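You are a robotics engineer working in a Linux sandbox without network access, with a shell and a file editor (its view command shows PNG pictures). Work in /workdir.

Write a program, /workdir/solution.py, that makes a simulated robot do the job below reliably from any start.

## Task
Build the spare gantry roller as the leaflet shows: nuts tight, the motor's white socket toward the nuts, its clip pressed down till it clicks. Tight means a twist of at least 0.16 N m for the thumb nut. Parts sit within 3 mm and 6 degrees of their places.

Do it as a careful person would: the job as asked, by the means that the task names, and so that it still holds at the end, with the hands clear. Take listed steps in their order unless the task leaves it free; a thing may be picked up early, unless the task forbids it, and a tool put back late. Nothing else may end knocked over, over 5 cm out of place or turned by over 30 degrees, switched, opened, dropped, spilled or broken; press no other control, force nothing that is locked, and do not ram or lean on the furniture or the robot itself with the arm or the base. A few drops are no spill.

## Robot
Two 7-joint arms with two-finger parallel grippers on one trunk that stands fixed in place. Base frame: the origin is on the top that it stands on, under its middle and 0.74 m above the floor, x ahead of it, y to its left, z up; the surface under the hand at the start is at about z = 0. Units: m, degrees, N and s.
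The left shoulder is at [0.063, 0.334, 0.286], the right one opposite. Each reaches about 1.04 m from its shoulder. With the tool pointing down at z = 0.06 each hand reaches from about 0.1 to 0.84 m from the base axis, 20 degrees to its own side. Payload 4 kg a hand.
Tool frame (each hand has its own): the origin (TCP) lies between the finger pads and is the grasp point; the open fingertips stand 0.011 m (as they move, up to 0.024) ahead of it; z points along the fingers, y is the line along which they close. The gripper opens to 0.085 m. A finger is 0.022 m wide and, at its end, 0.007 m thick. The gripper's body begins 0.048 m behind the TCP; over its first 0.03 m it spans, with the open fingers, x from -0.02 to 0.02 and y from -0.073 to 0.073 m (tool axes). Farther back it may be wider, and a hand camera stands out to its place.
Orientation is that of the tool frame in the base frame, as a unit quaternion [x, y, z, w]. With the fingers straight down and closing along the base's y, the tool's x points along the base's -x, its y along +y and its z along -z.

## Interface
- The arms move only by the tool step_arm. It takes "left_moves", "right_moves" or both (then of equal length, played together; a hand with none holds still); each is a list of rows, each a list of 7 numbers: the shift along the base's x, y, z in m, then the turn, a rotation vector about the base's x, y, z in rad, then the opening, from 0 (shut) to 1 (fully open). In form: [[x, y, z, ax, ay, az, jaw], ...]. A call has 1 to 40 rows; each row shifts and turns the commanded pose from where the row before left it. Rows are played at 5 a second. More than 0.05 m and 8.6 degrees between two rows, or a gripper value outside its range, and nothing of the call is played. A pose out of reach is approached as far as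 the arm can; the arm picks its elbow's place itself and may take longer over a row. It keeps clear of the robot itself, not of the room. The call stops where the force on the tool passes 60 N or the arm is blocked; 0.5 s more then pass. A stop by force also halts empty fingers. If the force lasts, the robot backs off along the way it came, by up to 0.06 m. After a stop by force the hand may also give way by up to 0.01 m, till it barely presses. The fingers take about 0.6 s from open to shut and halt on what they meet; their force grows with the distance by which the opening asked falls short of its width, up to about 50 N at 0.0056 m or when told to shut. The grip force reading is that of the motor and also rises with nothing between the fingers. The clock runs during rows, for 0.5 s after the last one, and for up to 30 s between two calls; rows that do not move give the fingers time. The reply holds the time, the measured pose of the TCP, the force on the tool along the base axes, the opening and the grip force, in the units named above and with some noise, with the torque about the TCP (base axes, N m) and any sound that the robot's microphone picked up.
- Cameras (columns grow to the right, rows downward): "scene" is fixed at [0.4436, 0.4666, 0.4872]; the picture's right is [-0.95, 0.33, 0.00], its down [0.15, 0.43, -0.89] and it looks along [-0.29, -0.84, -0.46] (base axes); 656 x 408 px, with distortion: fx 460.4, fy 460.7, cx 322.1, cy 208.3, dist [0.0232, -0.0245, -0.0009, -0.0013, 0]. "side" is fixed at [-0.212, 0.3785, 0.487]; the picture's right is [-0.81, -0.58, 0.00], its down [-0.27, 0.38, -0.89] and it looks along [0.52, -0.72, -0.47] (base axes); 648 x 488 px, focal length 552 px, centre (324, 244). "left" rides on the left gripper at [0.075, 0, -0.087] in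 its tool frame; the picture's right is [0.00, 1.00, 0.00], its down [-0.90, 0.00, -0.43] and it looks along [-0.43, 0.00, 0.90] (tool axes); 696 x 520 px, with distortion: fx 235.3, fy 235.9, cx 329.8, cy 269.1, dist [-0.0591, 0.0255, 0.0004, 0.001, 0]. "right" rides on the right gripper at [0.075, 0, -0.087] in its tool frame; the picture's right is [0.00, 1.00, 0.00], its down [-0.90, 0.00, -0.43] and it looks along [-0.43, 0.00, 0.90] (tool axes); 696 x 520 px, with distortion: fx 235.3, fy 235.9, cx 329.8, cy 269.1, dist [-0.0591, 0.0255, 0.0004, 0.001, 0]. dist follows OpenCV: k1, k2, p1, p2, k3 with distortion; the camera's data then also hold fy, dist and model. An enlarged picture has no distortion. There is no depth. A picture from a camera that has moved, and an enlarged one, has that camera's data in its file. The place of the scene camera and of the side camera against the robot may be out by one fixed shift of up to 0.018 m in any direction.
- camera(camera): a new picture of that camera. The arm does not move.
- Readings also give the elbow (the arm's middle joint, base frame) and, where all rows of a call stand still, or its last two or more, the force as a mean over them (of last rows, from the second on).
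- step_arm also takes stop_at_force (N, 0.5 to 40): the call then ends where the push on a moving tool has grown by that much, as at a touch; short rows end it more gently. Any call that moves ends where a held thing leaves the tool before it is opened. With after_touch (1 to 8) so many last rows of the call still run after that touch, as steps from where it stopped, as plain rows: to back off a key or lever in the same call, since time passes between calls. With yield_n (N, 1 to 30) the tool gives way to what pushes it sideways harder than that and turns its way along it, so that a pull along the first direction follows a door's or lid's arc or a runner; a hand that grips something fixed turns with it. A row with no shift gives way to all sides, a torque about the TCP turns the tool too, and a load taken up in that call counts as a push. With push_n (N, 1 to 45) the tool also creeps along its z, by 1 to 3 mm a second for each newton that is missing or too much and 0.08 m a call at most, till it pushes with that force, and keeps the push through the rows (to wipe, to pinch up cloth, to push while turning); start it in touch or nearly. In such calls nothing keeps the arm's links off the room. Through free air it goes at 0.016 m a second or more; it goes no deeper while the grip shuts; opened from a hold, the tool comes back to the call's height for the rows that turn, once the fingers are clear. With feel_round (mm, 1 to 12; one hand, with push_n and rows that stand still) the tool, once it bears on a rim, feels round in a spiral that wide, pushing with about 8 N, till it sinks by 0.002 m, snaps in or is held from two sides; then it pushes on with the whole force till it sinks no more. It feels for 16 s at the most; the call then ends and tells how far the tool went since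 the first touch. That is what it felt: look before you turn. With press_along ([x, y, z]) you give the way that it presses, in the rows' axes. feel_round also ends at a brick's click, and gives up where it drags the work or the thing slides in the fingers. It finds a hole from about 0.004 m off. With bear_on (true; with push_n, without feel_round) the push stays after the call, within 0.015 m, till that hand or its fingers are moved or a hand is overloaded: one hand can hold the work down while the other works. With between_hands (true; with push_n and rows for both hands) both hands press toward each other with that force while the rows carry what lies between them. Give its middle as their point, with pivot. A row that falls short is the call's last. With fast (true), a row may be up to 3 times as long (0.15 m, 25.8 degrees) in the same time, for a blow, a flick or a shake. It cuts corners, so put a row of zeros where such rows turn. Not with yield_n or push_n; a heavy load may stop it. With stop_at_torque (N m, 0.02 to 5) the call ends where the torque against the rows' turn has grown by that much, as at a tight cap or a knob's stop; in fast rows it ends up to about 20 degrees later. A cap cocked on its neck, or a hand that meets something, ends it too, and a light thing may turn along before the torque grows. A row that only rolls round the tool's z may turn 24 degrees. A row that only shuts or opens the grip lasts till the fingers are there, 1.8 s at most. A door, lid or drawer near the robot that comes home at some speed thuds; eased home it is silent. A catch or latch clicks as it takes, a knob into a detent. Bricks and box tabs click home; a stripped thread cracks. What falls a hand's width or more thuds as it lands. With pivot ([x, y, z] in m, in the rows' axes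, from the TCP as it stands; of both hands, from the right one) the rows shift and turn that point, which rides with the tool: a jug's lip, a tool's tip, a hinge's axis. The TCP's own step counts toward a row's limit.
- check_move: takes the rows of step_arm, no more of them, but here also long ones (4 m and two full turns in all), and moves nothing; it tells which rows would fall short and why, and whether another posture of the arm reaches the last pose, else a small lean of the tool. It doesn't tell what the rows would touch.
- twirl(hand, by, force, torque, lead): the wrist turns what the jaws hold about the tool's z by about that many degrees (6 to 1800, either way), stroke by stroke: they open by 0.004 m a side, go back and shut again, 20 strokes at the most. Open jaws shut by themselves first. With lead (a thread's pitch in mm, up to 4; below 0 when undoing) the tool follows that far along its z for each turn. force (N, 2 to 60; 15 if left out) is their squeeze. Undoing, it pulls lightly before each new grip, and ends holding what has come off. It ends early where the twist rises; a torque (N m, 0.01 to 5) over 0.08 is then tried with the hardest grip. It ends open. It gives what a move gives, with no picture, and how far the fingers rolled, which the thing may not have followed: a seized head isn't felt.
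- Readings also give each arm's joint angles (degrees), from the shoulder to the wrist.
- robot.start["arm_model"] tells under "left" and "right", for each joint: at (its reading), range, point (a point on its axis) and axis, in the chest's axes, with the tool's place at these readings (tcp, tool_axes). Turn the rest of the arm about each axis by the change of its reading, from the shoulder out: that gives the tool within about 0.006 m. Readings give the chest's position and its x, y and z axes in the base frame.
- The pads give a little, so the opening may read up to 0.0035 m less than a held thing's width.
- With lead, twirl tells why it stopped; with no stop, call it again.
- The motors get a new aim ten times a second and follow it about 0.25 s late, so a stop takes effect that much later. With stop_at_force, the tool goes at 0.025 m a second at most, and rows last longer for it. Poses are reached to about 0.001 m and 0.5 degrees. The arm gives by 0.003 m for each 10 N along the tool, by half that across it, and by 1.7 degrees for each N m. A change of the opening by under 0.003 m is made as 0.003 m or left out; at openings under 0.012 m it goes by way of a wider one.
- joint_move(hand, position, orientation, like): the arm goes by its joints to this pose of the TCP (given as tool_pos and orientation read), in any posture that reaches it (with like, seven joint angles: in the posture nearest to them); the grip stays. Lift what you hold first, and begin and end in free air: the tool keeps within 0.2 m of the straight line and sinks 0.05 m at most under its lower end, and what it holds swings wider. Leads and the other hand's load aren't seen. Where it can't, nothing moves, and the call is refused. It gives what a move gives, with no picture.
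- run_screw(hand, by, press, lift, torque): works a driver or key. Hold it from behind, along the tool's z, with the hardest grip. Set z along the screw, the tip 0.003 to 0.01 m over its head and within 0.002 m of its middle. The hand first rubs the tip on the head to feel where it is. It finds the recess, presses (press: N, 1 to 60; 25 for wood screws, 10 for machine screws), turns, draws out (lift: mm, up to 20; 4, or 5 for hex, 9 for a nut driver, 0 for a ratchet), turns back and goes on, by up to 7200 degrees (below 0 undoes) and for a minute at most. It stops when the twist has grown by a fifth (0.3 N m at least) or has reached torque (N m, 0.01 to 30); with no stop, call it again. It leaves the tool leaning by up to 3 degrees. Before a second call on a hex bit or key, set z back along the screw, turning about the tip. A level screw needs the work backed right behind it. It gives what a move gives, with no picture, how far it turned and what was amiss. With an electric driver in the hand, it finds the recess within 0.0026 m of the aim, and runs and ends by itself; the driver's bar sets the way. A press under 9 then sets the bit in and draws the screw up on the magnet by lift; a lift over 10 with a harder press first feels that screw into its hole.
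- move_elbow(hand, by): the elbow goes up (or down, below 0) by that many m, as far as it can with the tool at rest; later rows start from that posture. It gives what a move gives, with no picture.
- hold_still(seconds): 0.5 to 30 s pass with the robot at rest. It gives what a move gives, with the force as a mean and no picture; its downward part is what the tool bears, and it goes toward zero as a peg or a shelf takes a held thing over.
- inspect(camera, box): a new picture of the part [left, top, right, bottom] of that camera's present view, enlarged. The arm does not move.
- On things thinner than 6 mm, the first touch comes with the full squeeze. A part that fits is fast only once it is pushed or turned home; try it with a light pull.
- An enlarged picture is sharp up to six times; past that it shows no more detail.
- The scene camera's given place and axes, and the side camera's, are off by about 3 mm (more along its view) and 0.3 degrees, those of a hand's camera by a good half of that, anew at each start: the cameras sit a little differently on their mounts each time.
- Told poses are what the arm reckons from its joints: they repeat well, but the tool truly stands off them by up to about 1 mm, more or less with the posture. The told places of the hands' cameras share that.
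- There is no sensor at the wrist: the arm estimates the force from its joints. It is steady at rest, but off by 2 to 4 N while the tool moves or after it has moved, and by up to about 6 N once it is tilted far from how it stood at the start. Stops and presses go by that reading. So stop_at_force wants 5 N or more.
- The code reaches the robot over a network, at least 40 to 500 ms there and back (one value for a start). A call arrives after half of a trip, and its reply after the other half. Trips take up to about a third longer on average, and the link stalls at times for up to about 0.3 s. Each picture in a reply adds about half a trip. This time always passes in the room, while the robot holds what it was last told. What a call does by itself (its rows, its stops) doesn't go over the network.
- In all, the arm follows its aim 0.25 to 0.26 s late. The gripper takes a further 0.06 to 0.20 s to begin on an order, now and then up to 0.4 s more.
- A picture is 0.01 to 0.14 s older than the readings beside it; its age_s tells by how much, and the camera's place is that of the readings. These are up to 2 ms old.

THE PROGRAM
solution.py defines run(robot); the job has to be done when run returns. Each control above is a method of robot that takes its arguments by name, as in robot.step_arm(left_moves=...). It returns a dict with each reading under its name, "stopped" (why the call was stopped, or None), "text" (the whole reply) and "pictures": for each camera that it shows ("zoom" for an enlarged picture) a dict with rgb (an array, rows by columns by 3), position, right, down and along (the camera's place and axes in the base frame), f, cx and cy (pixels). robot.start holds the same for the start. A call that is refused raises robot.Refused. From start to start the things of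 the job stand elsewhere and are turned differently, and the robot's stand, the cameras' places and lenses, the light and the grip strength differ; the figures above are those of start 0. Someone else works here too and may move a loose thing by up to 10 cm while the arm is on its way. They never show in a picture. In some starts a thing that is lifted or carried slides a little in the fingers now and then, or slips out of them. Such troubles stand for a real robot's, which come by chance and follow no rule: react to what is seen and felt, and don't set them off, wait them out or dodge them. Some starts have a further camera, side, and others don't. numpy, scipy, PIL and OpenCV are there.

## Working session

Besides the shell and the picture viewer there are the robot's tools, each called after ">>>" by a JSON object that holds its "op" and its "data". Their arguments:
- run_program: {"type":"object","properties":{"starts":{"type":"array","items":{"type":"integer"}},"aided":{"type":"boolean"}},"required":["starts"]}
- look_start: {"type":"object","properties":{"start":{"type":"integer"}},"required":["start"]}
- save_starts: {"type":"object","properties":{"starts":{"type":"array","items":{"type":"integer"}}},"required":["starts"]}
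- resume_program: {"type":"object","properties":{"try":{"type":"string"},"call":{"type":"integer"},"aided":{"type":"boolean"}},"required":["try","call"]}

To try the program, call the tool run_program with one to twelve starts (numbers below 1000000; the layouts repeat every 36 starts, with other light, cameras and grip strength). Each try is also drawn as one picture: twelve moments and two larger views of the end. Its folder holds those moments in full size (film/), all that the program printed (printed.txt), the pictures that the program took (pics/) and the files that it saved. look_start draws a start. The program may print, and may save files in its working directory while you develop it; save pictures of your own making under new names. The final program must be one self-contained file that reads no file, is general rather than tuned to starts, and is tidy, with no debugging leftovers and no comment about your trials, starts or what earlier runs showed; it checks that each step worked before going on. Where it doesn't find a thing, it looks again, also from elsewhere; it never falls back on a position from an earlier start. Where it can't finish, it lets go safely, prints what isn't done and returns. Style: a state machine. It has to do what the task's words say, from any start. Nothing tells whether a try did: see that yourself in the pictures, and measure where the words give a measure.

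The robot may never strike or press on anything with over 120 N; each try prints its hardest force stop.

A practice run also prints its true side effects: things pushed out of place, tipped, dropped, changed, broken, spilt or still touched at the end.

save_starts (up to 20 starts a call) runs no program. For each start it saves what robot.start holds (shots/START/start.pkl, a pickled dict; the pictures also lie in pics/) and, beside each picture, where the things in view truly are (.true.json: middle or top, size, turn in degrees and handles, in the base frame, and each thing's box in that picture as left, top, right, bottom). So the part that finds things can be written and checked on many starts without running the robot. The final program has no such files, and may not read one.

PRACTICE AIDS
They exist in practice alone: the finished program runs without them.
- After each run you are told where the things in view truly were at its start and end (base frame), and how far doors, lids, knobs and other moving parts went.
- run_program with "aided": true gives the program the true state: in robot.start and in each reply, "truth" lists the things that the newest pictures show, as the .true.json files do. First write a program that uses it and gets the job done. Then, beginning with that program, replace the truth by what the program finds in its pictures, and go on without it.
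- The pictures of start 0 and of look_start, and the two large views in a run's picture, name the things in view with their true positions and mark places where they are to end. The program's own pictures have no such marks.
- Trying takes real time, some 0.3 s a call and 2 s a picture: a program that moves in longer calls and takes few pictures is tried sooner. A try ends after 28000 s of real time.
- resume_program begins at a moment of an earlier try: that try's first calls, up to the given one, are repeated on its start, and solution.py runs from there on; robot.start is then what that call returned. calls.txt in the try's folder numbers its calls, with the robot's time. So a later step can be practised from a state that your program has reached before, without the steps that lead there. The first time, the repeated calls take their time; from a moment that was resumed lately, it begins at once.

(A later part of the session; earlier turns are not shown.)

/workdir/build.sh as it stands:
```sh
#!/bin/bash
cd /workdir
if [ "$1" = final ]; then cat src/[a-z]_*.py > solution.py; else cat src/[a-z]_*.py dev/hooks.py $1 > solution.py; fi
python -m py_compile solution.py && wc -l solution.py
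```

```bash
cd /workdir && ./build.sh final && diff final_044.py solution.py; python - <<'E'
import ast,re,collections
src=open('/workdir/solution.py').read()
t=ast.parse(src)
names=[]
for n in ast.walk(t):
    if isinstance(n,(ast.FunctionDef,ast.ClassDef)): names.append(n.name)
for n in t.body:
    if isinstance(n,ast.Assign):
        for x in ast.walk(n):
            if isinstance(x,ast.Name) and isinstance(x.ctx,ast.Store): names.append(x.id)
    if isinstance(n,(ast.Import,ast.ImportFrom)):
        for a in n.names: names.append((a.asname or a.name).split('.')[0])
for n in sorted(set(names)):
    if len(re.findall(r'\b'+re.escape(n)+r'\b',src))<2: print('unused',n)
E
```

```text
2456 solution.py
1019a1020
>         self.unsure = []    # solids over ground that may not be bare, where nothing is to be put down
1420a1422,1428
> def brightness(view, pose, spots):
>     """The share of these spots (mm) on a motor in this pose that show as white or bright metal."""
>     spots = carry(pose, np.array(spots) * MM)
>     colours = view.colours_at(view.project(spots), 0.7 * MM / view.pixel_size(spots[0]))
>     return (colours[:, GREY] * (1 - colours[:, DARK]) * sees(view, spots, MOTOR.placed(pose)[:3])).mean()
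> 
> 
1422,1425c1430,1435
<     """Whether bright metal shows where a motor in this pose has its pulley; many a dark thing is like its body."""
<     spots = carry(pose, [(x * MM, y * MM, z * MM) for x, y in circle(4, count=4) for z in (-25, -21, -17, -13)])
<     colours = view.colours_at(view.project(spots), MM / view.pixel_size(spots[0]))
<     return (colours[:, GREY] * (1 - colours[:, DARK]) * sees(view, spots, MOTOR.placed(pose)[:3])).mean() > 0.15
---
>     """Many a dark thing is like the motor's body, so its pulley has to show too."""
>     return brightness(view, pose, [(x, y, z) for x, y in circle(4, count=4) for z in (-25, -21, -17, -13)]) > 0.15
> 
> 
> def socket_light(view, pose):
>     return brightness(view, pose, [(-25, y, z) for y in (-7, -2.5, 2.5, 7) for z in (37, 44)])
1429,1430c1439,1442
<     """A ring on its side shows few edges, which any straight edge mimics; so its surroundings count too."""
<     if shape in ROUND and has_tipped(shape, found.pose):
---
>     """A part on its side shows few edges, which other things mimic; so its socket or its surroundings count too."""
>     if shape is MOTOR and has_tipped(shape, found.pose):
>         found.bonus = 0.5 * min(socket_light(view, found.pose), 0.3) - 0.08
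>     elif has_tipped(shape, found.pose):
1453c1465,1469
<     return best_of(loose_fit(view, MOTOR, found.pose, blockers, (0,), 6) for found in rough[:4])
---
>     best = best_of(loose_fit(view, MOTOR, found.pose, blockers, (0,), 6) for found in rough[:4])
>     lit = max((best.pose @ turn("z", roll) for roll in (0, 90, 180, 270)), key=lambda pose: socket_light(view, pose))
>     if socket_light(view, lit) > socket_light(view, best.pose) + 0.2:
>         return loose_fit(view, MOTOR, lit, blockers, (0,), 3)
>     return best
1470c1486,1487
<         return best_of([flat, rolled_fit(view, flat.pose, blockers)])
---
>         return max([flat, rolled_fit(view, flat.pose, blockers)],
>                    key=lambda found: found.score + 0.5 * socket_light(view, found.pose))
1742c1759
<         free = self.room.gauge(part, cap=0.1)(cells[:, None] + (0, 0, 0.008), np.zeros(1))
---
>         free = self.room.gauge(part, self.room.unsure, 0.1)(cells[:, None] + (0, 0, 0.008), np.zeros(1))
2127a2145
>         self.room.unsure = [solid for part in self.loose(PLATE) for solid in part.solids()]
2251a2270
>             self.room.unsure += shape.placed(self.goal)
unused run
```

```bash
cd /workdir && nproc && timeout 560 python dev/mc2.py 2 0 7 12 26 2>&1 | tail -30
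```

```text
2
7 FAIL aside-nut <choose: no way to take the nut>*13 GAVEUP [[221.0, -419.0, 9.0, -166.6, 0.0, 0]] [84s]
12 ok  [36s]
26 ok aside-motor aside-clip [27s]
```

```bash
cd /workdir && cat dev/mc2.py && sed -n 1,400p src/i_job.py
```

```text
"""the whole state machine on a kinematic mock, vision stubbed: python dev/mc2.py SEED DROPRATE STARTS.."""
from mc import *
import types,io,contextlib as cl,traceback,lib
class Mock(Fake):
    def step_arm(s,**k):
        j=s.job; h=j.hands['right_moves' in k]; n=h.name; touch=s.state=='insert' and j.plan.to_seat and j.plan.part.shape is NUT
        if touch: k[n+'_moves']=h.rows(h.order,shift(z=NUT_TRAVEL)@j.goal@inverse(j.in_hand),.005)
        r=Fake.step_arm(s,**k); jaw=r[n+'_finger_gap']
        if touch: r['stopped']='as much as was asked'
        if j.plan and h is j.plan.hand and (j.in_hand is not None or j.unfinished==j.revisit) and jaw<j.plan.grip.width:
            r[n+'_finger_gap']=j.plan.grip.width+(s.rng.uniform(-.0006,.0006) if j.unfinished==j.revisit and j.turned>1990 else 0)
        r[n+'_wrist_torque']=[0,0,.3]
        if k.get('push_n',0)>=25: r['text']='heard: snap'
        q=r[n+'_joint angles']
        if h.arm.slack(q)<0: s.notes.append('LIMIT %s %s'%(s.state,q.round()))
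        s.check(h,q); return r
    def joint_move(s,hand,position,orientation,like):
        j=s.job; h=j.hands[hand=='right']; r=Fake.joint_move(s,hand,position,orientation,like)
        for q in np.linspace(h.joints,like,6)[1:]: s.check(h,q)
        if j.in_hand is not None and h is j.plan.hand and s.rng.random()<s.rate:
            s.dropped=(j.plan.part,np.array(position)); r[hand+'_finger_gap']=0; r['stopped']='the held thing left the tool'
        return r
    def check(s,h,q):
        j=s.job; o=j.planner.other(h); c,r=h.arm.balls(q[None],WRIST_BALLS)
        d=(distance_to(o.arm.solids(o.joints),c[0],.2)-r).min()
        if d<0.0: s.notes.append('ARMS %s %.0f'%(s.state,d*1e3))
def whole(n,seed,rate):
    rng=np.random.default_rng(seed*100+n); import mc; mc.Fake=Mock; j=setup(n,rng); f=j.link.robot
    f.rng,f.rate,f.notes,f.state,f.dropped=rng,rate,[],'',None; L=j.lookout; room=j.room; truth=list(room.parts)
    j.planner.dice=np.random.default_rng(seed); ns=types.SimpleNamespace
    def calibrate(hand):
        L.picture=lambda *a,**k: ns(pose=hand.pose@hand.camera)
        keep=lib.search,lib.fit; lib.search=lambda *a:[(1,room.jig)]; lib.fit=lambda *a:ns(support=1,pose=room.jig)
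        try: Lookout.calibrate(L,hand)
        finally: lib.search,lib.fit=keep
    L.calibrate=calibrate
    L.locate=lambda h,p: ns(score=1,pose=p.pose)
    L.in_fingers=lambda h,s,i: ns(support=1,pose=i)
    L.jig_from=lambda h,held: room.jig
    L.shows_seated=lambda h,p,seat: f.dropped is None and rng.random()>.1
    L.on_bolt=lambda *a: 0.0
    def look_around(cells,weights,shapes,height=.35,fallen=False):
        hand,reach=L.station(cells,weights,height); L.take_up(hand); j.planner.travel(hand,reach)
        v=hand.viewpoint(hand.pose); v.blockers=[]; L.stations.append(v.eye); weights[overlooks(v,cells)]*=.1
        if f.dropped:
            p,at=f.dropped; f.dropped=None; sh=p.shape
            for _ in range(200):
                rests=RESTS[sh]+FALLEN[sh]; p.pose=shift(*at[:2]+rng.normal(size=2)*.07)@turn('z',rng.uniform(0,360))@rests[rng.integers(len(rests))]
                local=(inverse(room.jig)@p.pose)[:2,3]
                if room.gauge(p)(outline_balls(sh,p.pose)[None,:,:3],np.zeros(1))[0]>.001 and (local>(-.26,-.55)).all() and (local<(.35,.5)).all(): break
            f.notes.append('drop-%s'%sh.name)
        room.parts+= [p for p in truth if p not in room.parts]
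        return []
    L.look_around=look_around
    j.surveyed=True; state=j.survey; lib.map_clutter=lambda v,r:r.clutter
    real=j.work; out=io.StringIO(); count=0
    with cl.redirect_stdout(out):
        while state:
            f.state=state.__name__; count+=1
            if state==j.give_up: f.notes.append('GAVEUP '+str([xyy(p.pose)+[round(lean_of(p.pose@ON_HEAD))] for p in truth if p.shape is j.todo[0][0] and not p.seated]))
            if state==j.approach and not j.plan.to_seat: f.notes.append('aside-'+j.plan.part.shape.name)
            try:
                try: state=state()
                except Trouble as t:
                    if 'left the tool' not in str(t): f.notes.append('<%s: %s>'%(f.state,t))
                    j.setbacks+=1; state=j.recover if j.setbacks<=PATIENCE else j.give_up
            except Exception: f.notes.append('CRASH '+traceback.format_exc()); break
    notes=[(k,len(list(g))) for k,g in itertools.groupby(f.notes)]
    return ('ok ' if not j.todo else 'FAIL ')+' '.join(k+('*%d'%c if c>1 else '') for k,c in notes)
if __name__=='__main__':
    for n in map(int,sys.argv[3:]):
        t=time.time(); s=whole(n,int(sys.argv[1]),float(sys.argv[2])); print(n,s,'[%.0fs]'%(time.time()-t),flush=True)


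# ---------------------------------------------------------------- the job

PATIENCE = 12       # setbacks with one part before the job is given up
NUT_TWIST = 0.25    # N m that must be felt; tight is 0.16
NUT_TRAVEL = 6.9 * MM
NUT_LEAD = 1.25 * MM / 360
NUT_GAP = 0.035     # of the fingers between two strokes


class Job:
    """The state machine. Each state is a method that returns the next one."""

    def __init__(self, robot):
        self.link = Link(robot)
        self.hands = [Hand(name, self.link) for name in HANDS]
        self.room = Room()
        self.planner = Planner(self.room, self.hands)
        self.lookout = Lookout(self.planner)
        self.todo = [(shape, seat) for shape, places in STEPS for seat in places]
        self.surveyed, self.setbacks = False, 0
        self.plan = None
        self.in_hand = None     # the held part's pose in the tool's frame
        self.goal = None        # the pose in which it is to be let go
        self.turned = 0         # degrees that the present nut has gone down its bolt
        self.last_seen = None   # where a part was before it went missing
        self.unfinished = None  # the state that goes on with a part that is on the jig already

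    def work(self, state):
        while state:
            try:
                state = state()
            except (Trouble, ValueError) as trouble:
                print(f"{state.__name__}: {trouble}")
                self.setbacks += 1
                state = self.recover if self.setbacks <= PATIENCE else self.give_up

    # -- what the states need to know

    @property
    def hand(self):
        return self.planner.working

    @property
    def seat(self):
        return self.room.jig @ self.todo[0][1]

    def wanted(self, shape):
        return sum(each is shape for each, _ in self.todo)

    def loose(self, shape):
        parts = [part for part in self.room.parts if part.shape is shape and not part.seated]
        return sorted(parts, key=lambda part: -part.score)[:self.wanted(shape)]

    def missing(self, least_score=0.0):
        return [shape for shape in STOCK
                if sum(part.score > least_score for part in self.loose(shape)) < self.wanted(shape)]

    def holding(self):
        hand = self.hand
        return (self.in_hand is not None and hand.gap > hand.jaw * FULL_GAP + 0.5 * MM
                and abs(hand.gap - self.plan.grip.width) < 4 * MM)

    def lose(self, part):
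        self.room.parts = [other for other in self.room.parts if other is not part]
        self.last_seen, self.unfinished = part.pose[:3, 3], None

    def doubt(self, part):
        self.room.ghosts.append(part)
        self.lose(part)

    def drop_surplus(self, *places):
        """Forgets sightings near these places that exceed the stock of their kind; tells whether there were any."""
        surplus = [part for part in self.room.parts if not part.seated and part not in self.loose(part.shape)
                   and any(norm((part.pose - place)[:2, 3]) < 0.12 for place in places)]
        self.room.parts = [part for part in self.room.parts if part not in surplus]
        return bool(surplus)

    def entry(self):
        """How far over its goal the held part first has to fit."""
        shape = self.plan.part.shape
        if not self.plan.to_seat:
            return 0.005
        if shape in (MOTOR, CLIP):
            return 0.0092 if shape is MOTOR else 0.048
        return (PIN_TIP if shape is IDLER else BOLT_TIP) * MM - lowest_point(shape, self.goal)

    def withdraw(self, reach, rise=0.0):
        """Takes the hand straight back as far as the reach's hover, or higher."""
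        hand, way = self.hand, reach.hover[:3, 3] - reach.tool[:3, 3]
        share = (reach.hover[2, 3] - hand.order[2, 3]) / way[2]
        if share > 0:
            hover = shift(*share * way) @ hand.order
            hand.move((shift(*0.08 * share * way) @ hand.order, 0.003), (hover, 0.02), (shift(z=rise) @ hover, 0.025))

    # -- finding

    def orient(self):
        """Finds the jig, the leaflet and the walls before an arm comes down."""
        room = self.room
        near = [hand.first_view for hand in self.hands]
        fixed = [View(picture) for name, picture in self.link.robot.start["pictures"].items() if name not in HANDS]
        room.jig = find_jig(near + fixed)
        for step in ((-0.06, 0.1, 0.05), (0, -0.2, 0), (-0.08, 0.1, 0.05)):
            if room.jig is None:
                for hand in self.hands[::1 if step[1] > 0 else -1]:
                    hand.move((shift(*step) @ hand.order, 0.025))
                near = [hand.picture() for hand in self.hands]
                room.jig = find_jig(near)
        if room.jig is None:
            return self.give_up
        for view, hand in zip(near, self.hands):
            learn_bench(view, room.jig)
            hand.first_view.bench = view.bench
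        room.furniture = [find_leaflet(near, room.jig), NEXT_WORKPLACE.moved(room.jig)]
        for view in near:
            view.blockers += room.furniture
        room.walls = find_walls(near, room.jig)
        return self.survey

    def survey(self):
        """Lists the parts on the bench and maps what else stands there."""
        cells = self.lookout.bench_cells(0.03)
        weights = np.exp(-((carry(inverse(self.room.jig), cells)[:, :2] / (0.4, 0.6)) ** 2).sum(1))
        views = []
        for station in range(7):
            if station < 3 or self.missing(0.52 if station < 5 else 0):
                views += self.lookout.look_around(cells, weights, STOCK, fallen=station > 4)
        self.room.clutter = map_clutter(views, self.room)
        self.room.unsure = [solid for part in self.loose(PLATE) for solid in part.solids()]
        self.surveyed = True
        return self.choose

    def seek(self):
        """Looks for a missing part: first around where it was, then farther and farther off."""
        cells = self.lookout.bench_cells(0.02)
        middle = self.room.jig[:3, 3] if self.last_seen is None else self.last_seen
        spread = norm((cells - middle)[:, :2])
        weights = np.exp(-(spread / 0.12) ** 2) + 0.02 * np.exp(-spread / 0.3)
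        shape, self.last_seen = self.todo[0][0], None
        shapes = [each for each in STOCK if each is shape or each in self.missing()]
        for station in range(7):
            self.lookout.look_around(cells, weights, shapes, 0.25 if station < 2 else 0.33, fallen=True)
            if shape not in self.missing(0.62 - 0.04 * station):
                return self.choose
        raise Trouble(f"no {shape.name} is to be seen")

    # -- fetching

    def choose(self):
        if not self.todo:
            return self.finish
        self.plan = None
        parts = self.loose(self.todo[0][0])
        if not parts or self.last_seen is not None:
            return self.seek
        parts = [part for part in parts if self.room.on_jig(part.pose) and self.setbacks < PATIENCE / 2] or parts
        parts.sort(key=lambda part: norm(part.pose[:3, 3] - self.hand.pose[:3, 3]))
        tactics = Tactics(self.planner, {hand: self.planner.change_cost(hand) for hand in self.hands})
        self.plan = tactics.choose(parts, self.seat)
        if self.plan is None:
            self.room.trim_clutter(parts[0])
            if not self.drop_surplus(parts[0].pose, self.seat):
                self.doubt(parts[0])
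            raise Trouble(f"no way to take the {parts[0].shape.name}")
        return self.approach

    def approach(self):
        plan, part = self.plan, self.plan.part
        self.lookout.take_up(plan.hand, plan.grip.opening)
        self.room.tried.append(plan.pick.tool)
        self.planner.travel(plan.hand, plan.pick, later=[plan.place.joints])
        found = self.lookout.locate(plan.hand, part)
        if found.score < 0.5 and found.support * found.seen < 0.7:
            self.doubt(part)
            raise Trouble(f"the {part.shape.name} is not where it was")
        change, correction = step_between(part.pose, found.pose), found.pose @ inverse(part.pose)
        part.pose = found.pose
        if (abs(change) > leeway(6, 6, 6, 8)).any():
            self.room.tried.pop()
            self.setbacks += 0.5
            return self.choose if self.setbacks <= PATIENCE else self.give_up
        plan.pick.tool, plan.pick.hover = correction @ plan.pick.tool, correction @ plan.pick.hover
        return self.pick if plan.grip.width else self.drag

    def drag(self):
        plan, hand = self.plan, self.hand
        way = (plan.place.tool - plan.pick.tool)[:2, 3]
        self.lose(plan.part)
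        try:
            if hand.feel((shift(z=0.004) @ plan.pick.tool, 0.005), (shift(z=-0.005) @ plan.pick.tool, 0.001)):
                hand.play(hand.still(3) + hand.rows(hand.order, shift(*way) @ hand.order, 0.003), push_n=8)
        finally:
            self.withdraw(plan.pick, 0.015)
        self.setbacks += 1
        return self.seek if self.setbacks <= PATIENCE else self.give_up

    def pick(self):
        plan, hand = self.plan, self.hand
        tool, hover = plan.pick.tool, plan.pick.hover
        try:
            if hand.feel((shift(*0.7 * (hover - tool)[:3, 3]) @ tool, 0.005), (tool, 0.005), force=8):
                if hand.pose[2, 3] - tool[2, 3] > 0.004:
                    raise Trouble("the fingers met something")
                rise = 0.002 + fingertip(plan.grip.width) - fingertip(plan.grip.opening)
                hand.move((shift(z=hand.pose[2, 3] + rise - hand.order[2, 3]) @ hand.order, 0.003))
            self.in_hand, self.link.clicked = inverse(plan.grip.pose), False
            hand.set_gap(0)
            if not self.holding():
                self.in_hand = None
                hand.set_gap(plan.grip.opening)
                self.lose(plan.part)
                raise Trouble(f"the fingers did not get the {plan.part.shape.name}")
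        finally:
            self.withdraw(plan.pick, 0.015)
        return self.bring

    def bring(self):
        plan, hand, place = self.plan, self.hand, self.plan.place
        self.room.tried.append(place.tool)
        sides = (SWEEP, -SWEEP) if plan.part.shape is NUT and plan.to_seat else ()
        later = [hand.arm.rolled(place.joints, place.tool, np.linspace(0, side, 8))[-1] for side in sides]
        self.planner.travel(hand, place, plan.part, self.in_hand, later)
        return self.aim

    # -- seating

    def aim(self):
        """Measures the part in the fingers and its seat with one camera from one place."""
        plan, hand, shape = self.plan, self.hand, self.plan.part.shape
        held = self.lookout.in_fingers(hand, shape, self.in_hand)
        if held.support > 0.35:
            self.in_hand = held.pose
        self.goal = plan.place.tool @ inverse(plan.grip.pose)
        if plan.to_seat:
            jig = self.lookout.jig_from(hand, shape.placed(hand.pose @ self.in_hand))
            mouth = np.r_[self.goal[:2, 3], BOLT_TIP * MM]
            offset = carry(jig @ inverse(self.room.jig), mouth) - mouth
            self.goal = nudged(self.goal, np.r_[offset, 0, 0, spin_to(self.room.jig, jig) * DEG])
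        return self.insert

    def insert(self):
        plan, hand, shape = self.plan, self.hand, self.plan.part.shape
        tool, entry = self.goal @ inverse(self.in_hand), self.entry()
        height = hand.order[2, 3] - tool[2, 3]
        legs = [(max(height - 0.004, entry + 0.008), 5), (entry + 0.002, 5), (entry - 0.003, 2)]
        legs += [(0.003, 5)] * bool(entry > 0.008) + [(-0.001, 2)]
        hand.feel(*((shift(z=rise) @ tool, pace * MM) for rise, pace in legs))
        if plan.to_seat and shape is NUT:
            return self.start_nut
        allowed = {PLATE: 0.0025, MOTOR: 0.0025, CLIP: 0.0035}.get(shape, max(entry - 0.006, 0.0025))
        if plan.to_seat and hand.pose[2, 3] - tool[2, 3] > allowed:
            hand.play(hand.still(3), push_n=8, feel_round=3, press_along=[0, 0, -1])
        if hand.pose[2, 3] - tool[2, 3] > (allowed if plan.to_seat else 0.006):
            self.room.unsure += shape.placed(self.goal)
            raise Trouble(f"the {shape.name} does not go down")
        return self.release

    def start_nut(self):
        """Turns the held nut about its bolt, with a light push, until it is on the thread."""
        hand = self.hand
        miss = (hand.pose @ self.in_hand)[2, 3] - NUT_TRAVEL - self.goal[2, 3]
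        if abs(miss) > 0.003:
            raise Trouble("the nut is not on the bolt's tip")
        self.goal = self.plan.part.pose = shift(z=miss) @ self.goal
        onward = self.nut_range()[1]
        pushed = inverse(self.goal) @ shift(z=-1.2 * MM) @ hand.order
        hand.move(*((self.goal @ turn("z", -angle) @ pushed, 0.005) for angle in range(0, onward + 1, 8)))
        self.in_hand, self.turned, self.unfinished = None, onward, self.revisit
        hand.set_gap(NUT_GAP)
        return self.run_down

    def nut_rise(self):
        return max(NUT_TRAVEL - self.turned * NUT_LEAD, 0)

    def nut_range(self):
        lowest = shift(z=max(self.nut_rise() - 2 * SWEEP * NUT_LEAD, 0)) @ self.plan.place.tool
        return self.planner.roll_range(self.hand, self.plan.part, lowest, NUT_GAP)

    def stroke(self, gap, most, steps):
        """Takes a new grip on the nut and turns it on, the last of the way in these steps.

        Gives how far the fingers rode up and down its lobes, as they do once it stands fast, and the greatest twist.
        """
        hand = self.hand
        back, onward = self.nut_range()
        angle = min(onward - back, most)
        if angle <= sum(steps):
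            raise Trouble("no room to turn the nut")
        middle = shift(z=self.nut_rise()) @ self.goal @ self.plan.grip.pose
        start = middle @ turn("z", onward - angle)
        hand.check(hand.play(hand.roll(onward - angle - spin_to(middle, hand.order))
                             + hand.rows(despun(hand.order, start), start, 0.005)))
        rows = hand.jaws(gap) + hand.rows(start, shift(z=-angle * NUT_LEAD) @ start, 0.005)
        gaps, twists = [], []
        for step in (angle - sum(steps), *steps):
            hand.check(hand.play(rows + hand.roll(step)))
            rows, self.turned = [], self.turned + step
            gaps.append(hand.gap)
            twists.append(hand.reading("wrist_torque")[2])
        hand.set_gap(NUT_GAP)
        if abs(gaps[-1] - self.plan.grip.width) > 1.8 * MM:
            raise Trouble("the fingers lost the nut")
        return np.ptp(gaps), max(twists)

    def run_down(self):
        """Spins the nut down in a light grip, which slips before it can do harm."""
        share = self.turned * NUT_LEAD / NUT_TRAVEL
        if share > 1.3:
            raise Trouble("the nut does not come down")
        ripple, _ = self.stroke(0.0255, 2 * SWEEP, (12, 12) if share > 0.75 else ())
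        return self.tighten if ripple > 0.15 * MM or share > 1 else self.run_down

    def tighten(self):
        """Turns the nut in a firm grip, and if need be in the hardest, until it withstands the twist."""
        for gap in (0.0235, 0, 0):
            ripple, twist = self.stroke(gap, 48, (6,) * 7)
            if ripple < 0.45 * MM:
                return self.run_down
            if twist > NUT_TWIST:
                print(f"A nut stands fast at a twist of {twist:.2f} N m.")
                self.withdraw(self.plan.place, 0.02)
                return self.verify
        raise Trouble("the nut does not come tight")

    def revisit(self):
        """Backs off a nut that is on its bolt, sees how far down it is, and comes to it again."""
        plan, hand = self.plan, self.hand
        hand.set_gap(NUT_GAP)
        self.withdraw(plan.place, 0.02)
        self.planner.travel(hand, plan.place)
        rise = self.lookout.on_bolt(hand, plan.part, self.goal)
        if rise is None:
            self.lose(plan.part)
            raise Trouble("the nut is off its bolt")
        self.turned = (NUT_TRAVEL - np.clip(rise, 0, NUT_TRAVEL)) / NUT_LEAD
        tool = shift(z=self.nut_rise()) @ self.goal @ plan.grip.pose
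        if hand.feel((shift(z=0.02) @ tool, 0.005), (tool, 0.003)):
            raise Trouble("the fingers met something")
        return self.run_down

    def release(self):
        plan, hand = self.plan, self.hand
        self.in_hand, plan.part.pose = None, self.goal
        if plan.to_seat:
            self.unfinished = self.press if plan.part.shape is CLIP else self.verify
        hand.set_gap(plan.grip.opening)
        self.withdraw(plan.place, 0.02)
        if plan.to_seat:
            return self.unfinished
        self.setbacks += 1
        return self.choose if self.setbacks <= PATIENCE else self.give_up

    def press(self):
        """Presses on the clip with the shut fingertips, harder and harder, until it is heard to click."""
        top = shift(*self.goal[:3, 3]) @ shift(z=CLIP_TOP * MM + fingertip(0))
        tools = [top @ turn("z", yaw) @ POINT_DOWN for yaw in range(0, 360, 30)]
        options = [(self.planner.change_cost(hand), hand, tool) for tool in tools for hand in self.hands]
        hand, reach = self.planner.quickest(options, 0.04)
        self.lookout.take_up(hand, 0)
        self.planner.travel(hand, reach)
        try:
            hand.feel((reach.tool, 0.003))
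            for force in (15, 25, 35, 45):
                if not self.link.clicked and hand.pose[2, 3] - reach.tool[2, 3] < 0.007:
                    hand.play(hand.still(8), push_n=force)
        finally:
            self.withdraw(reach, 0.02)
        hand.set_gap(FULL_GAP)
        return self.verify

    def verify(self):
        part = self.plan.part
        if not self.lookout.on_seat(self.hand, part, self.seat):
            if part.shape is not NUT:
                askew = self.lookout.caught(self.hand, part, self.seat)
                if askew is None:
                    self.lose(part)
                else:
                    part.pose, self.unfinished = askew, None
            raise Trouble(f"the {part.shape.name} is not on its seat")
        if part.shape is CLIP and not self.link.clicked:
            raise Trouble("the clip has not clicked")
        part.pose, part.seated = self.seat, True
        self.room.parts = [other for other in self.room.parts if other.seated or not overlap(other, part)]
        self.todo.pop(0)
        self.room.tried.clear()
        self.setbacks, self.unfinished = 0, None
        return self.choose

    # -- setbacks and endings

    def recover(self):
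        """Gets the hand clear, and goes on from what it still holds."""
        plan, hand = self.plan, self.hand
        if not self.surveyed:
            return self.orient if self.room.jig is None else self.survey
        if self.in_hand is None:
            return self.unfinished or self.choose
```

```bash
cd /workdir && sed -n 400,480p src/i_job.py; sed -n '/^class Tactics/,$p' src/g_grips.py; cat dev/mc.py
```

```text
            return self.unfinished or self.choose
        at_seat = plan.to_seat and norm((hand.pose @ self.in_hand - self.seat)[:2, 3]) < 0.01
        if not self.holding():
            plan.part.pose, self.in_hand = hand.pose @ self.in_hand, None
            self.withdraw(plan.place if at_seat else plan.pick, 0.02)
            hand.set_gap(plan.grip.opening)
            if at_seat:
                plan.part.pose = shift(z=NUT_TRAVEL * (plan.part.shape is NUT)) @ self.seat
                return self.verify
            self.lose(plan.part)
            return self.seek
        if norm((hand.pose - plan.place.tool)[:2, 3]) < 0.03:
            self.withdraw(plan.place)
        tactics = Tactics(self.planner, {hand: 0})
        onward = tactics.transfer(plan.part, None, self.seat, [plan.grip], True) if plan.to_seat else None
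        if onward is None or self.setbacks % 4 > 2:
            onward = tactics.detour(plan.part, None, self.seat, [plan.grip]) or onward
        self.plan = replace(onward, pick=plan.pick) if onward else plan
        return self.bring

    def finish(self):
        with contextlib.suppress(Trouble):
            self.hand.move((shift(z=0.05) @ self.hand.order, 0.02))
        print("The clip has clicked; the gantry roller is built.")

    def give_up(self):
        """Lowers whatever is held until it rests, lets go, and tells what is left to do."""
        hand = self.hand
        with contextlib.suppress(Trouble, ValueError):
            if self.holding():
                start = hand.order
                hand.feel((shift(z=-lowest_point(self.plan.part.shape, start @ self.in_hand)) @ start, 0.005))
                hand.set_gap(self.plan.grip.opening)
                hand.move((start, 0.02))
            elif self.unfinished == self.revisit:
                hand.set_gap(NUT_GAP)
                self.withdraw(self.plan.place, 0.02)
        print("Not done:", ", ".join(shape.name for shape, _ in self.todo))


def run(robot):
    job = Job(robot)
    job.work(job.orient)
class Tactics:
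    """Works out which hand takes a part in which grip, so that it can also be set down.

    One of these serves for one decision, since it remembers what it has worked out.
    """

    def __init__(self, planner, hand_costs):
        self.room, self.planner, self.hand_costs = planner.room, planner, hand_costs
        self.known_tools, self.known_reaches = {}, {}

    def shunned(self, tool):
        return sum(15 for failed in self.room.tried if (abs(step_between(failed, tool)) < leeway(15, 15, 12, 25)).all())

    def tools(self, part, pose, hold, rise, slanting):
        """(cost, tool, hover) for each way that the fingers can get at the part in this pose."""
        clearance = self.room.gauge(part)
        balls = np.vstack([gripper(round(gap / MM))[1][::2] for gap in (hold.opening, hold.width)] + [WRIST_BALLS])
        found = []
        for tool in (twin @ hold.pose for twin in twins(part.shape, pose)):
            if lean_of(tool) < STEEPEST:
                hovers = [(0, shift(z=rise) @ tool)]
                if slanting and lean_of(tool) > 8:
                    hovers.append((2, tool @ shift(z=-rise)))
                cost, hover = min(((extra + self.planner.hand_cost(clearance, tool, hover, balls), hover)
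                                   for extra, hover in hovers), key=lambda option: option[0])
                found.append((cost + self.shunned(tool), tool, hover))
        return [option for option in found if np.isfinite(option[0])]

    def reaches(self, hand, part, pose, hold, picking):
        """The ways in which a hand can take the part from a pose, or bring it there."""
        on_jig = self.room.on_jig(pose)
        key = (part, pose.tobytes(), hold, picking)
        if key not in self.known_tools:
            top = max([BOLT_TIP * MM] + [solid.corners[:, 2].max() for solid in self.room.seated_things()])
            if on_jig and not picking:
                pose = shift(z=hold.drop) @ pose
            rise = top + 0.02 - lowest_point(part.shape, pose) if on_jig else 0.075
            self.known_tools[key] = self.tools(part, pose, hold, rise, not on_jig)
        if (hand, key) not in self.known_reaches:
            clearance = self.room.gauge(part)
            found = [self.planner.reach(hand, clearance, tool, hover, cost)
                     for cost, tool, hover in self.known_tools[key]]
            self.known_reaches[hand, key] = [reach for reach in found if reach]
            if part.shape is NUT and on_jig:
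                for reach in self.known_reaches[hand, key]:
                    reach.cost += max(abs(reach.joints[6]) - 50, 0) / 6
        return self.known_reaches[hand, key]

    def transfer(self, part, start, goal, grips, to_seat):
        """The cheapest plan that takes the part from start (None: it is in the hand) to goal, or None."""
        ranked, ends = [], [goal] if start is None else [start, goal]
        for hold in grips:
            leans = [min(lean_of(twin @ hold.pose) for twin in twins(part.shape, pose)) for pose in ends]
            if max(leans) < STEEPEST:
                ranked += [(hold.cost + 0.15 * sum(leans) + cost, hand, hold) for hand, cost in self.hand_costs.items()]
        best, bound = None, np.inf
        for base, hand, hold in sorted(ranked, key=lambda option: option[0]):
            if base > bound:
                break
            if start is None:
                picks = [Reach(hand.pose, hand.pose, hand.joints, 0)]
            else:
                picks = self.reaches(hand, part, start, hold, True)
            for pick, place in itertools.product(picks, self.reaches(hand, part, goal, hold, False) if picks else ()):
                moving = 0.6 * travel_time(hand.joints, pick.joints) + 0.6 * travel_time(pick.joints, place.joints)
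                cost = base + pick.cost + place.cost + moving
                if best is None or cost < best.cost:
                    best, bound = Plan(part, hand, hold, pick, place, cost, to_seat), cost - min(place.cost, 10) - 3
        return best

    def direct(self, part, start, seat):
        """A nut goes to its bolt only in the upright grip, in which it can be turned."""
        return self.transfer(part, start, seat, GRIPS[part.shape][:1 if part.shape is NUT else None], True)

    def free_spots(self, part):
        """A few bare places on the bench that both arms reach with ease, near the jig and near the part."""
        cells = carry(self.room.jig, grid((-0.12, -0.4), (0.18, 0.45), 0.02)).reshape(-1, 3)
        free = self.room.gauge(part, self.room.unsure, 0.1)(cells[:, None] + (0, 0, 0.008), np.zeros(1))
        costs = norm(cells - part.pose[:3, 3]) + norm(cells - self.room.jig[:3, 3]) - 12 * free
        for hand in self.planner.hands:
            costs += 6 * np.maximum(0, abs(norm((cells - hand.arm.shoulder)[:, :2]) - 0.47) - 0.19)
        costs[free < norm(part.shape.rims[:, :2]).max() + 0.01] = np.inf
        spots = []
        while len(spots) < 3 and np.isfinite(costs.min()):
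            spots.append(cells[costs.argmin()])
            costs[norm(cells - spots[-1]) < 0.12] = np.inf
        return spots

    def detour(self, part, start, seat, grips):
        """A plan that puts the part down where it is easier to take to its seat, or None."""
        shape, stations = part.shape, []
        up = part.pose[2, :3]
        rests = RESTS[shape] + [rest for rest in FALLEN[shape] if up[2] < -0.5 < rest[2, 2] or up @ rest[2, :3] > 0.9]
        for spot, rest in itertools.product(self.free_spots(part), rests):
            for yaw in headings(shape, rest, 45):
                pose = shift(*spot) @ turn("z", yaw) @ rest
                onward = self.direct(part, pose, seat)
                uncertain = (80 if rest[2, 2] > part.pose[2, 2] + 0.5 else 120) + self.planner.dice.uniform(0, 20)
                stations.append((onward.cost if onward else uncertain, pose))
        plans = []
        for cost, pose in sorted(stations, key=lambda station: station[0]):
            plan = self.transfer(part, start, pose, grips, False)
            if plan:
                plan.cost += cost + 15
                plans.append(plan)
            if len(plans) == 4:
                break
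        return min(plans, key=lambda plan: plan.cost, default=None)

    def drag(self, part):
        """A plan to pull the part into the open with the shut fingertips on its top, or None."""
        clearance, balls = self.room.gauge(part), gripper(0)[1]
        body = outline_balls(part.shape, shift(z=0.002) @ part.pose)[:, :3]
        top = max(part.solids(), key=lambda solid: solid.corners[:, 2].max().round(3))
        touch = shift(*top.middle[:2], top.corners[:, 2].max() + 0.001)
        around = raised(top.middle[:2] + circle(top.radius + 0.012, count=16), body[:, 2].min() + 0.002)
        ways = [way for way in raised(circle(0.035, count=16), 0)
                if clearance(body + np.linspace(0.15, 1, 6)[:, None, None] * way, np.zeros(1)).min() > -1.5 * MM]
        ways.sort(key=lambda way: -np.minimum(clearance((around + way)[:, None], np.zeros(1)), 0.003).sum())
        options = []
        for yaw, (cost, stance) in itertools.product(range(0, 360, 30), DRAG_STANCES):
            tool = touch @ turn("z", yaw) @ POINT_DOWN @ stance @ shift(z=-fingertip(0))
            cost += self.planner.hand_cost(clearance, tool, shift(z=0.075) @ tool, balls) + self.shunned(tool)
            options += [(cost + extra, hand, tool) for hand, extra in self.hand_costs.items() if np.isfinite(cost)]
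        for cost, hand, tool in sorted(options, key=lambda option: option[0])[:60]:
            way = next((way for way in ways
                        if np.isfinite(self.planner.hand_cost(clearance, tool, shift(*way) @ tool, balls))), None)
            pick = None if way is None else self.planner.reach(hand, clearance, tool, shift(z=0.075) @ tool, cost)
            if pick:
                hold = Grip(inverse(part.pose) @ tool, 0, 0, 0, 0, 0)
                return Plan(part, hand, hold, pick, replace(pick, tool=shift(*way) @ tool), pick.cost + 160, False)
        return None

    def choose(self, parts, seat):
        """The plan for the first of the parts that is easy to take, else the best there is, or None."""
        plans = []
        for part in parts:
            plans += filter(None, [self.direct(part, part.pose, seat)])
            if plans and plans[-1].cost - plans[-1].place.cost < 12:
                break
        if min((plan.cost for plan in plans), default=np.inf) > 55:
            plans += filter(None, (self.detour(part, part.pose, seat, GRIPS[part.shape]) for part in parts[:3]))
        if min((plan.cost for plan in plans), default=np.inf) > 170:
            plans += filter(None, (self.drag(part) for part in parts[:3] if part.shape in ROUND))
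        return min(plans, key=lambda plan: plan.cost, default=None)
"""offline planning of whole jobs on true layouts with parts moved at random: python dev/mc.py SEED STARTS.."""
from lib import *
import os
class Fake:
    class Refused(Exception): pass
    def __init__(s,n): s.start=start(n); s.log=[]
    def joint_move(s,hand,position,orientation,like):
        s.log.append(hand[0]); return {'stopped':None,'text':'',hand+'_tool_pos':position,hand+'_orientation':orientation,hand+'_joint angles':like}
    def step_arm(s,**k):
        h=s.job.hands['right_moves' in k]; P=h.order; q=h.joints[None]; s.log.append('s')
        for row in k[h.name+'_moves']: P=nudged(P,np.array(row[:6])); q=h.arm.solve(q,P)[0]
        n=h.name; return {'stopped':None,'text':'',n+'_tool_pos':P[:3,3],n+'_orientation':Rotation.from_matrix(P[:3,:3]).as_quat(),n+'_joint angles':q[0],n+'_finger_gap':row[6]*FULL_GAP}
    def hold_still(s,**k): return {'stopped':None,'text':''}
NAMES={'spacer':SPACER,'grooved wheel':WHEEL,'thumb nut':NUT,'belt idler':IDLER,'motor plate':PLATE,'stepper motor':MOTOR}
def setup(n,rng,move=0.15):
    f=Fake(n); j=f.job=Job(f); room=j.room; c=f'/tmp/room{n}.pkl'
    if not os.path.exists(c):
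        j.orient(); pickle.dump((room.jig,[s.corners for s in room.furniture],[s.corners for s in room.walls]),open(c,'wb'))
    room.jig,a,b=pickle.load(open(c,'rb')); room.furniture=[Solid(x) for x in a]; room.walls=[Solid(x) for x in b]
    room.jig=shift(round(room.jig[0,3]/.05-.6)*.05+.03,round(room.jig[1,3]/.05+.6)*.05-.03)
    pts=[raised(grid((-.04,-.165),(.05,-.11),.004)[...,:2].reshape(-1,2),z) for z in (.002,.008,.014,.02)]+[raised(grid((-.05,-.39),(0.0,-.34),.004)[...,:2].reshape(-1,2),z) for z in (.002,.01,.02,.03,.036)]
    room.clutter=cKDTree(carry(room.jig,np.vstack(pts)))
    for t in things(n):
        sh=NAMES[t['name']]; rest=RESTS[sh][int(sh is MOTOR and (t['centre'][2]<.03 or rng.random()<.1))]
        room.parts.append(Part(sh,shift(*t['centre'][:2])@turn('z',t['yaw']+90 if sh is PLATE else t['yaw']-90 if sh is MOTOR and t['centre'][2]<.03 else rng.uniform(0,360))@rest))
    def free(p): return room.gauge(p)(outline_balls(p.shape,p.pose)[None,:,:3],np.zeros(1))[0]>.006
    clip=Part(CLIP,np.eye(4)); room.parts.append(clip)
    real=pickle.load(open('/workdir/dev/clips.pkl','rb'))[n][2]
    clip.pose=shift(*real[:2,3])@turn('z',np.arctan2(real[1,2],real[0,2])/DEG-np.arctan2(RESTS[CLIP][0][1,2],RESTS[CLIP][0][0,2])/DEG)@RESTS[CLIP][0]
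    while os.environ.get('RANDOM_CLIP'):
        clip.pose=room.jig@shift(rng.uniform(-.2,.22),rng.uniform(-.5,-.12))@turn('z',rng.uniform(0,360))@RESTS[CLIP][0]
        if free(clip) and room.gauge(clip)(clip.pose[None,None,:3,3],np.zeros(1))[0]>.025: break
    keep=np.ones(len(room.clutter.data),bool)
    for p in room.parts: keep&=distance_to(p.solids(),room.clutter.data,.04)>.025
    keep[0]=True
    room.clutter=cKDTree(room.clutter.data[keep])
    for p in room.parts:
        if rng.random()<move:
            old=p.pose
            for _ in range(20):
                p.pose=shift(*rng.uniform(-.07,.07,2))@old
                if free(p): break
            else: p.pose=old
    return j
def play(j):
    out=[]
    while j.todo and len(out)<40:
        t=time.time()
        try: j.choose()
        except Trouble as e:
            g=j.room.ghosts[-1]; out.append('\nNOWAY %s %s\n'%(g.shape.name,xyy(g.pose))); g.pose=j.seat; g.seated=True; j.room.parts.append(g); j.todo.pop(0); j.last_seen=None; continue
        p=j.plan; j.planner.working=p.hand; p.hand.calibrated=True; n=len(j.link.robot.log)
        try:
            p.hand.set_gap(p.grip.opening)
            j.planner.travel(p.hand,p.pick,later=[p.place.joints]); p.hand.move((shift(z=0.015)@p.hand.order,.02))
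            j.link.readings[p.hand.name+'_finger_gap']=p.grip.width; j.in_hand=inverse(p.grip.pose)
            j.bring()
            if p.part.shape is NUT and p.to_seat:
                a,b=j.nut_range(); out.append('rng%d'%(b-a)+'!!!'*(b-a<70))
            p.hand.move((shift(z=0.02)@p.hand.order,.02))
        except Trouble as e: out.append('\nTROUBLE %s %s %s\n'%(e,p.part.shape.name,xyy(p.part.pose))); j.room.tried.append(p.pick.tool); continue
        if p.cost>45 or not p.to_seat or time.time()-t>15: out.append('%s/%s/p%d/c%.0f%s/%.0fs'%(p.part.shape.name,p.hand.name[0],p.grip.pitch,p.cost,'' if p.to_seat else '/ASIDE',time.time()-t))
        p.part.pose=p.place.tool@inverse(p.grip.pose); j.room.tried.clear()
        if p.to_seat: j.todo.pop(0); p.part.seated=True
    return ' '.join(out)
if __name__=='__main__':
    for n in map(int,sys.argv[2:]):
        j=setup(n,np.random.default_rng(int(sys.argv[1])*100+n)); t=time.time(); s=play(j); print(n,xyy(j.room.jig)[:2],s,'[%.0fs]'%(time.time()-t),flush=True)
```

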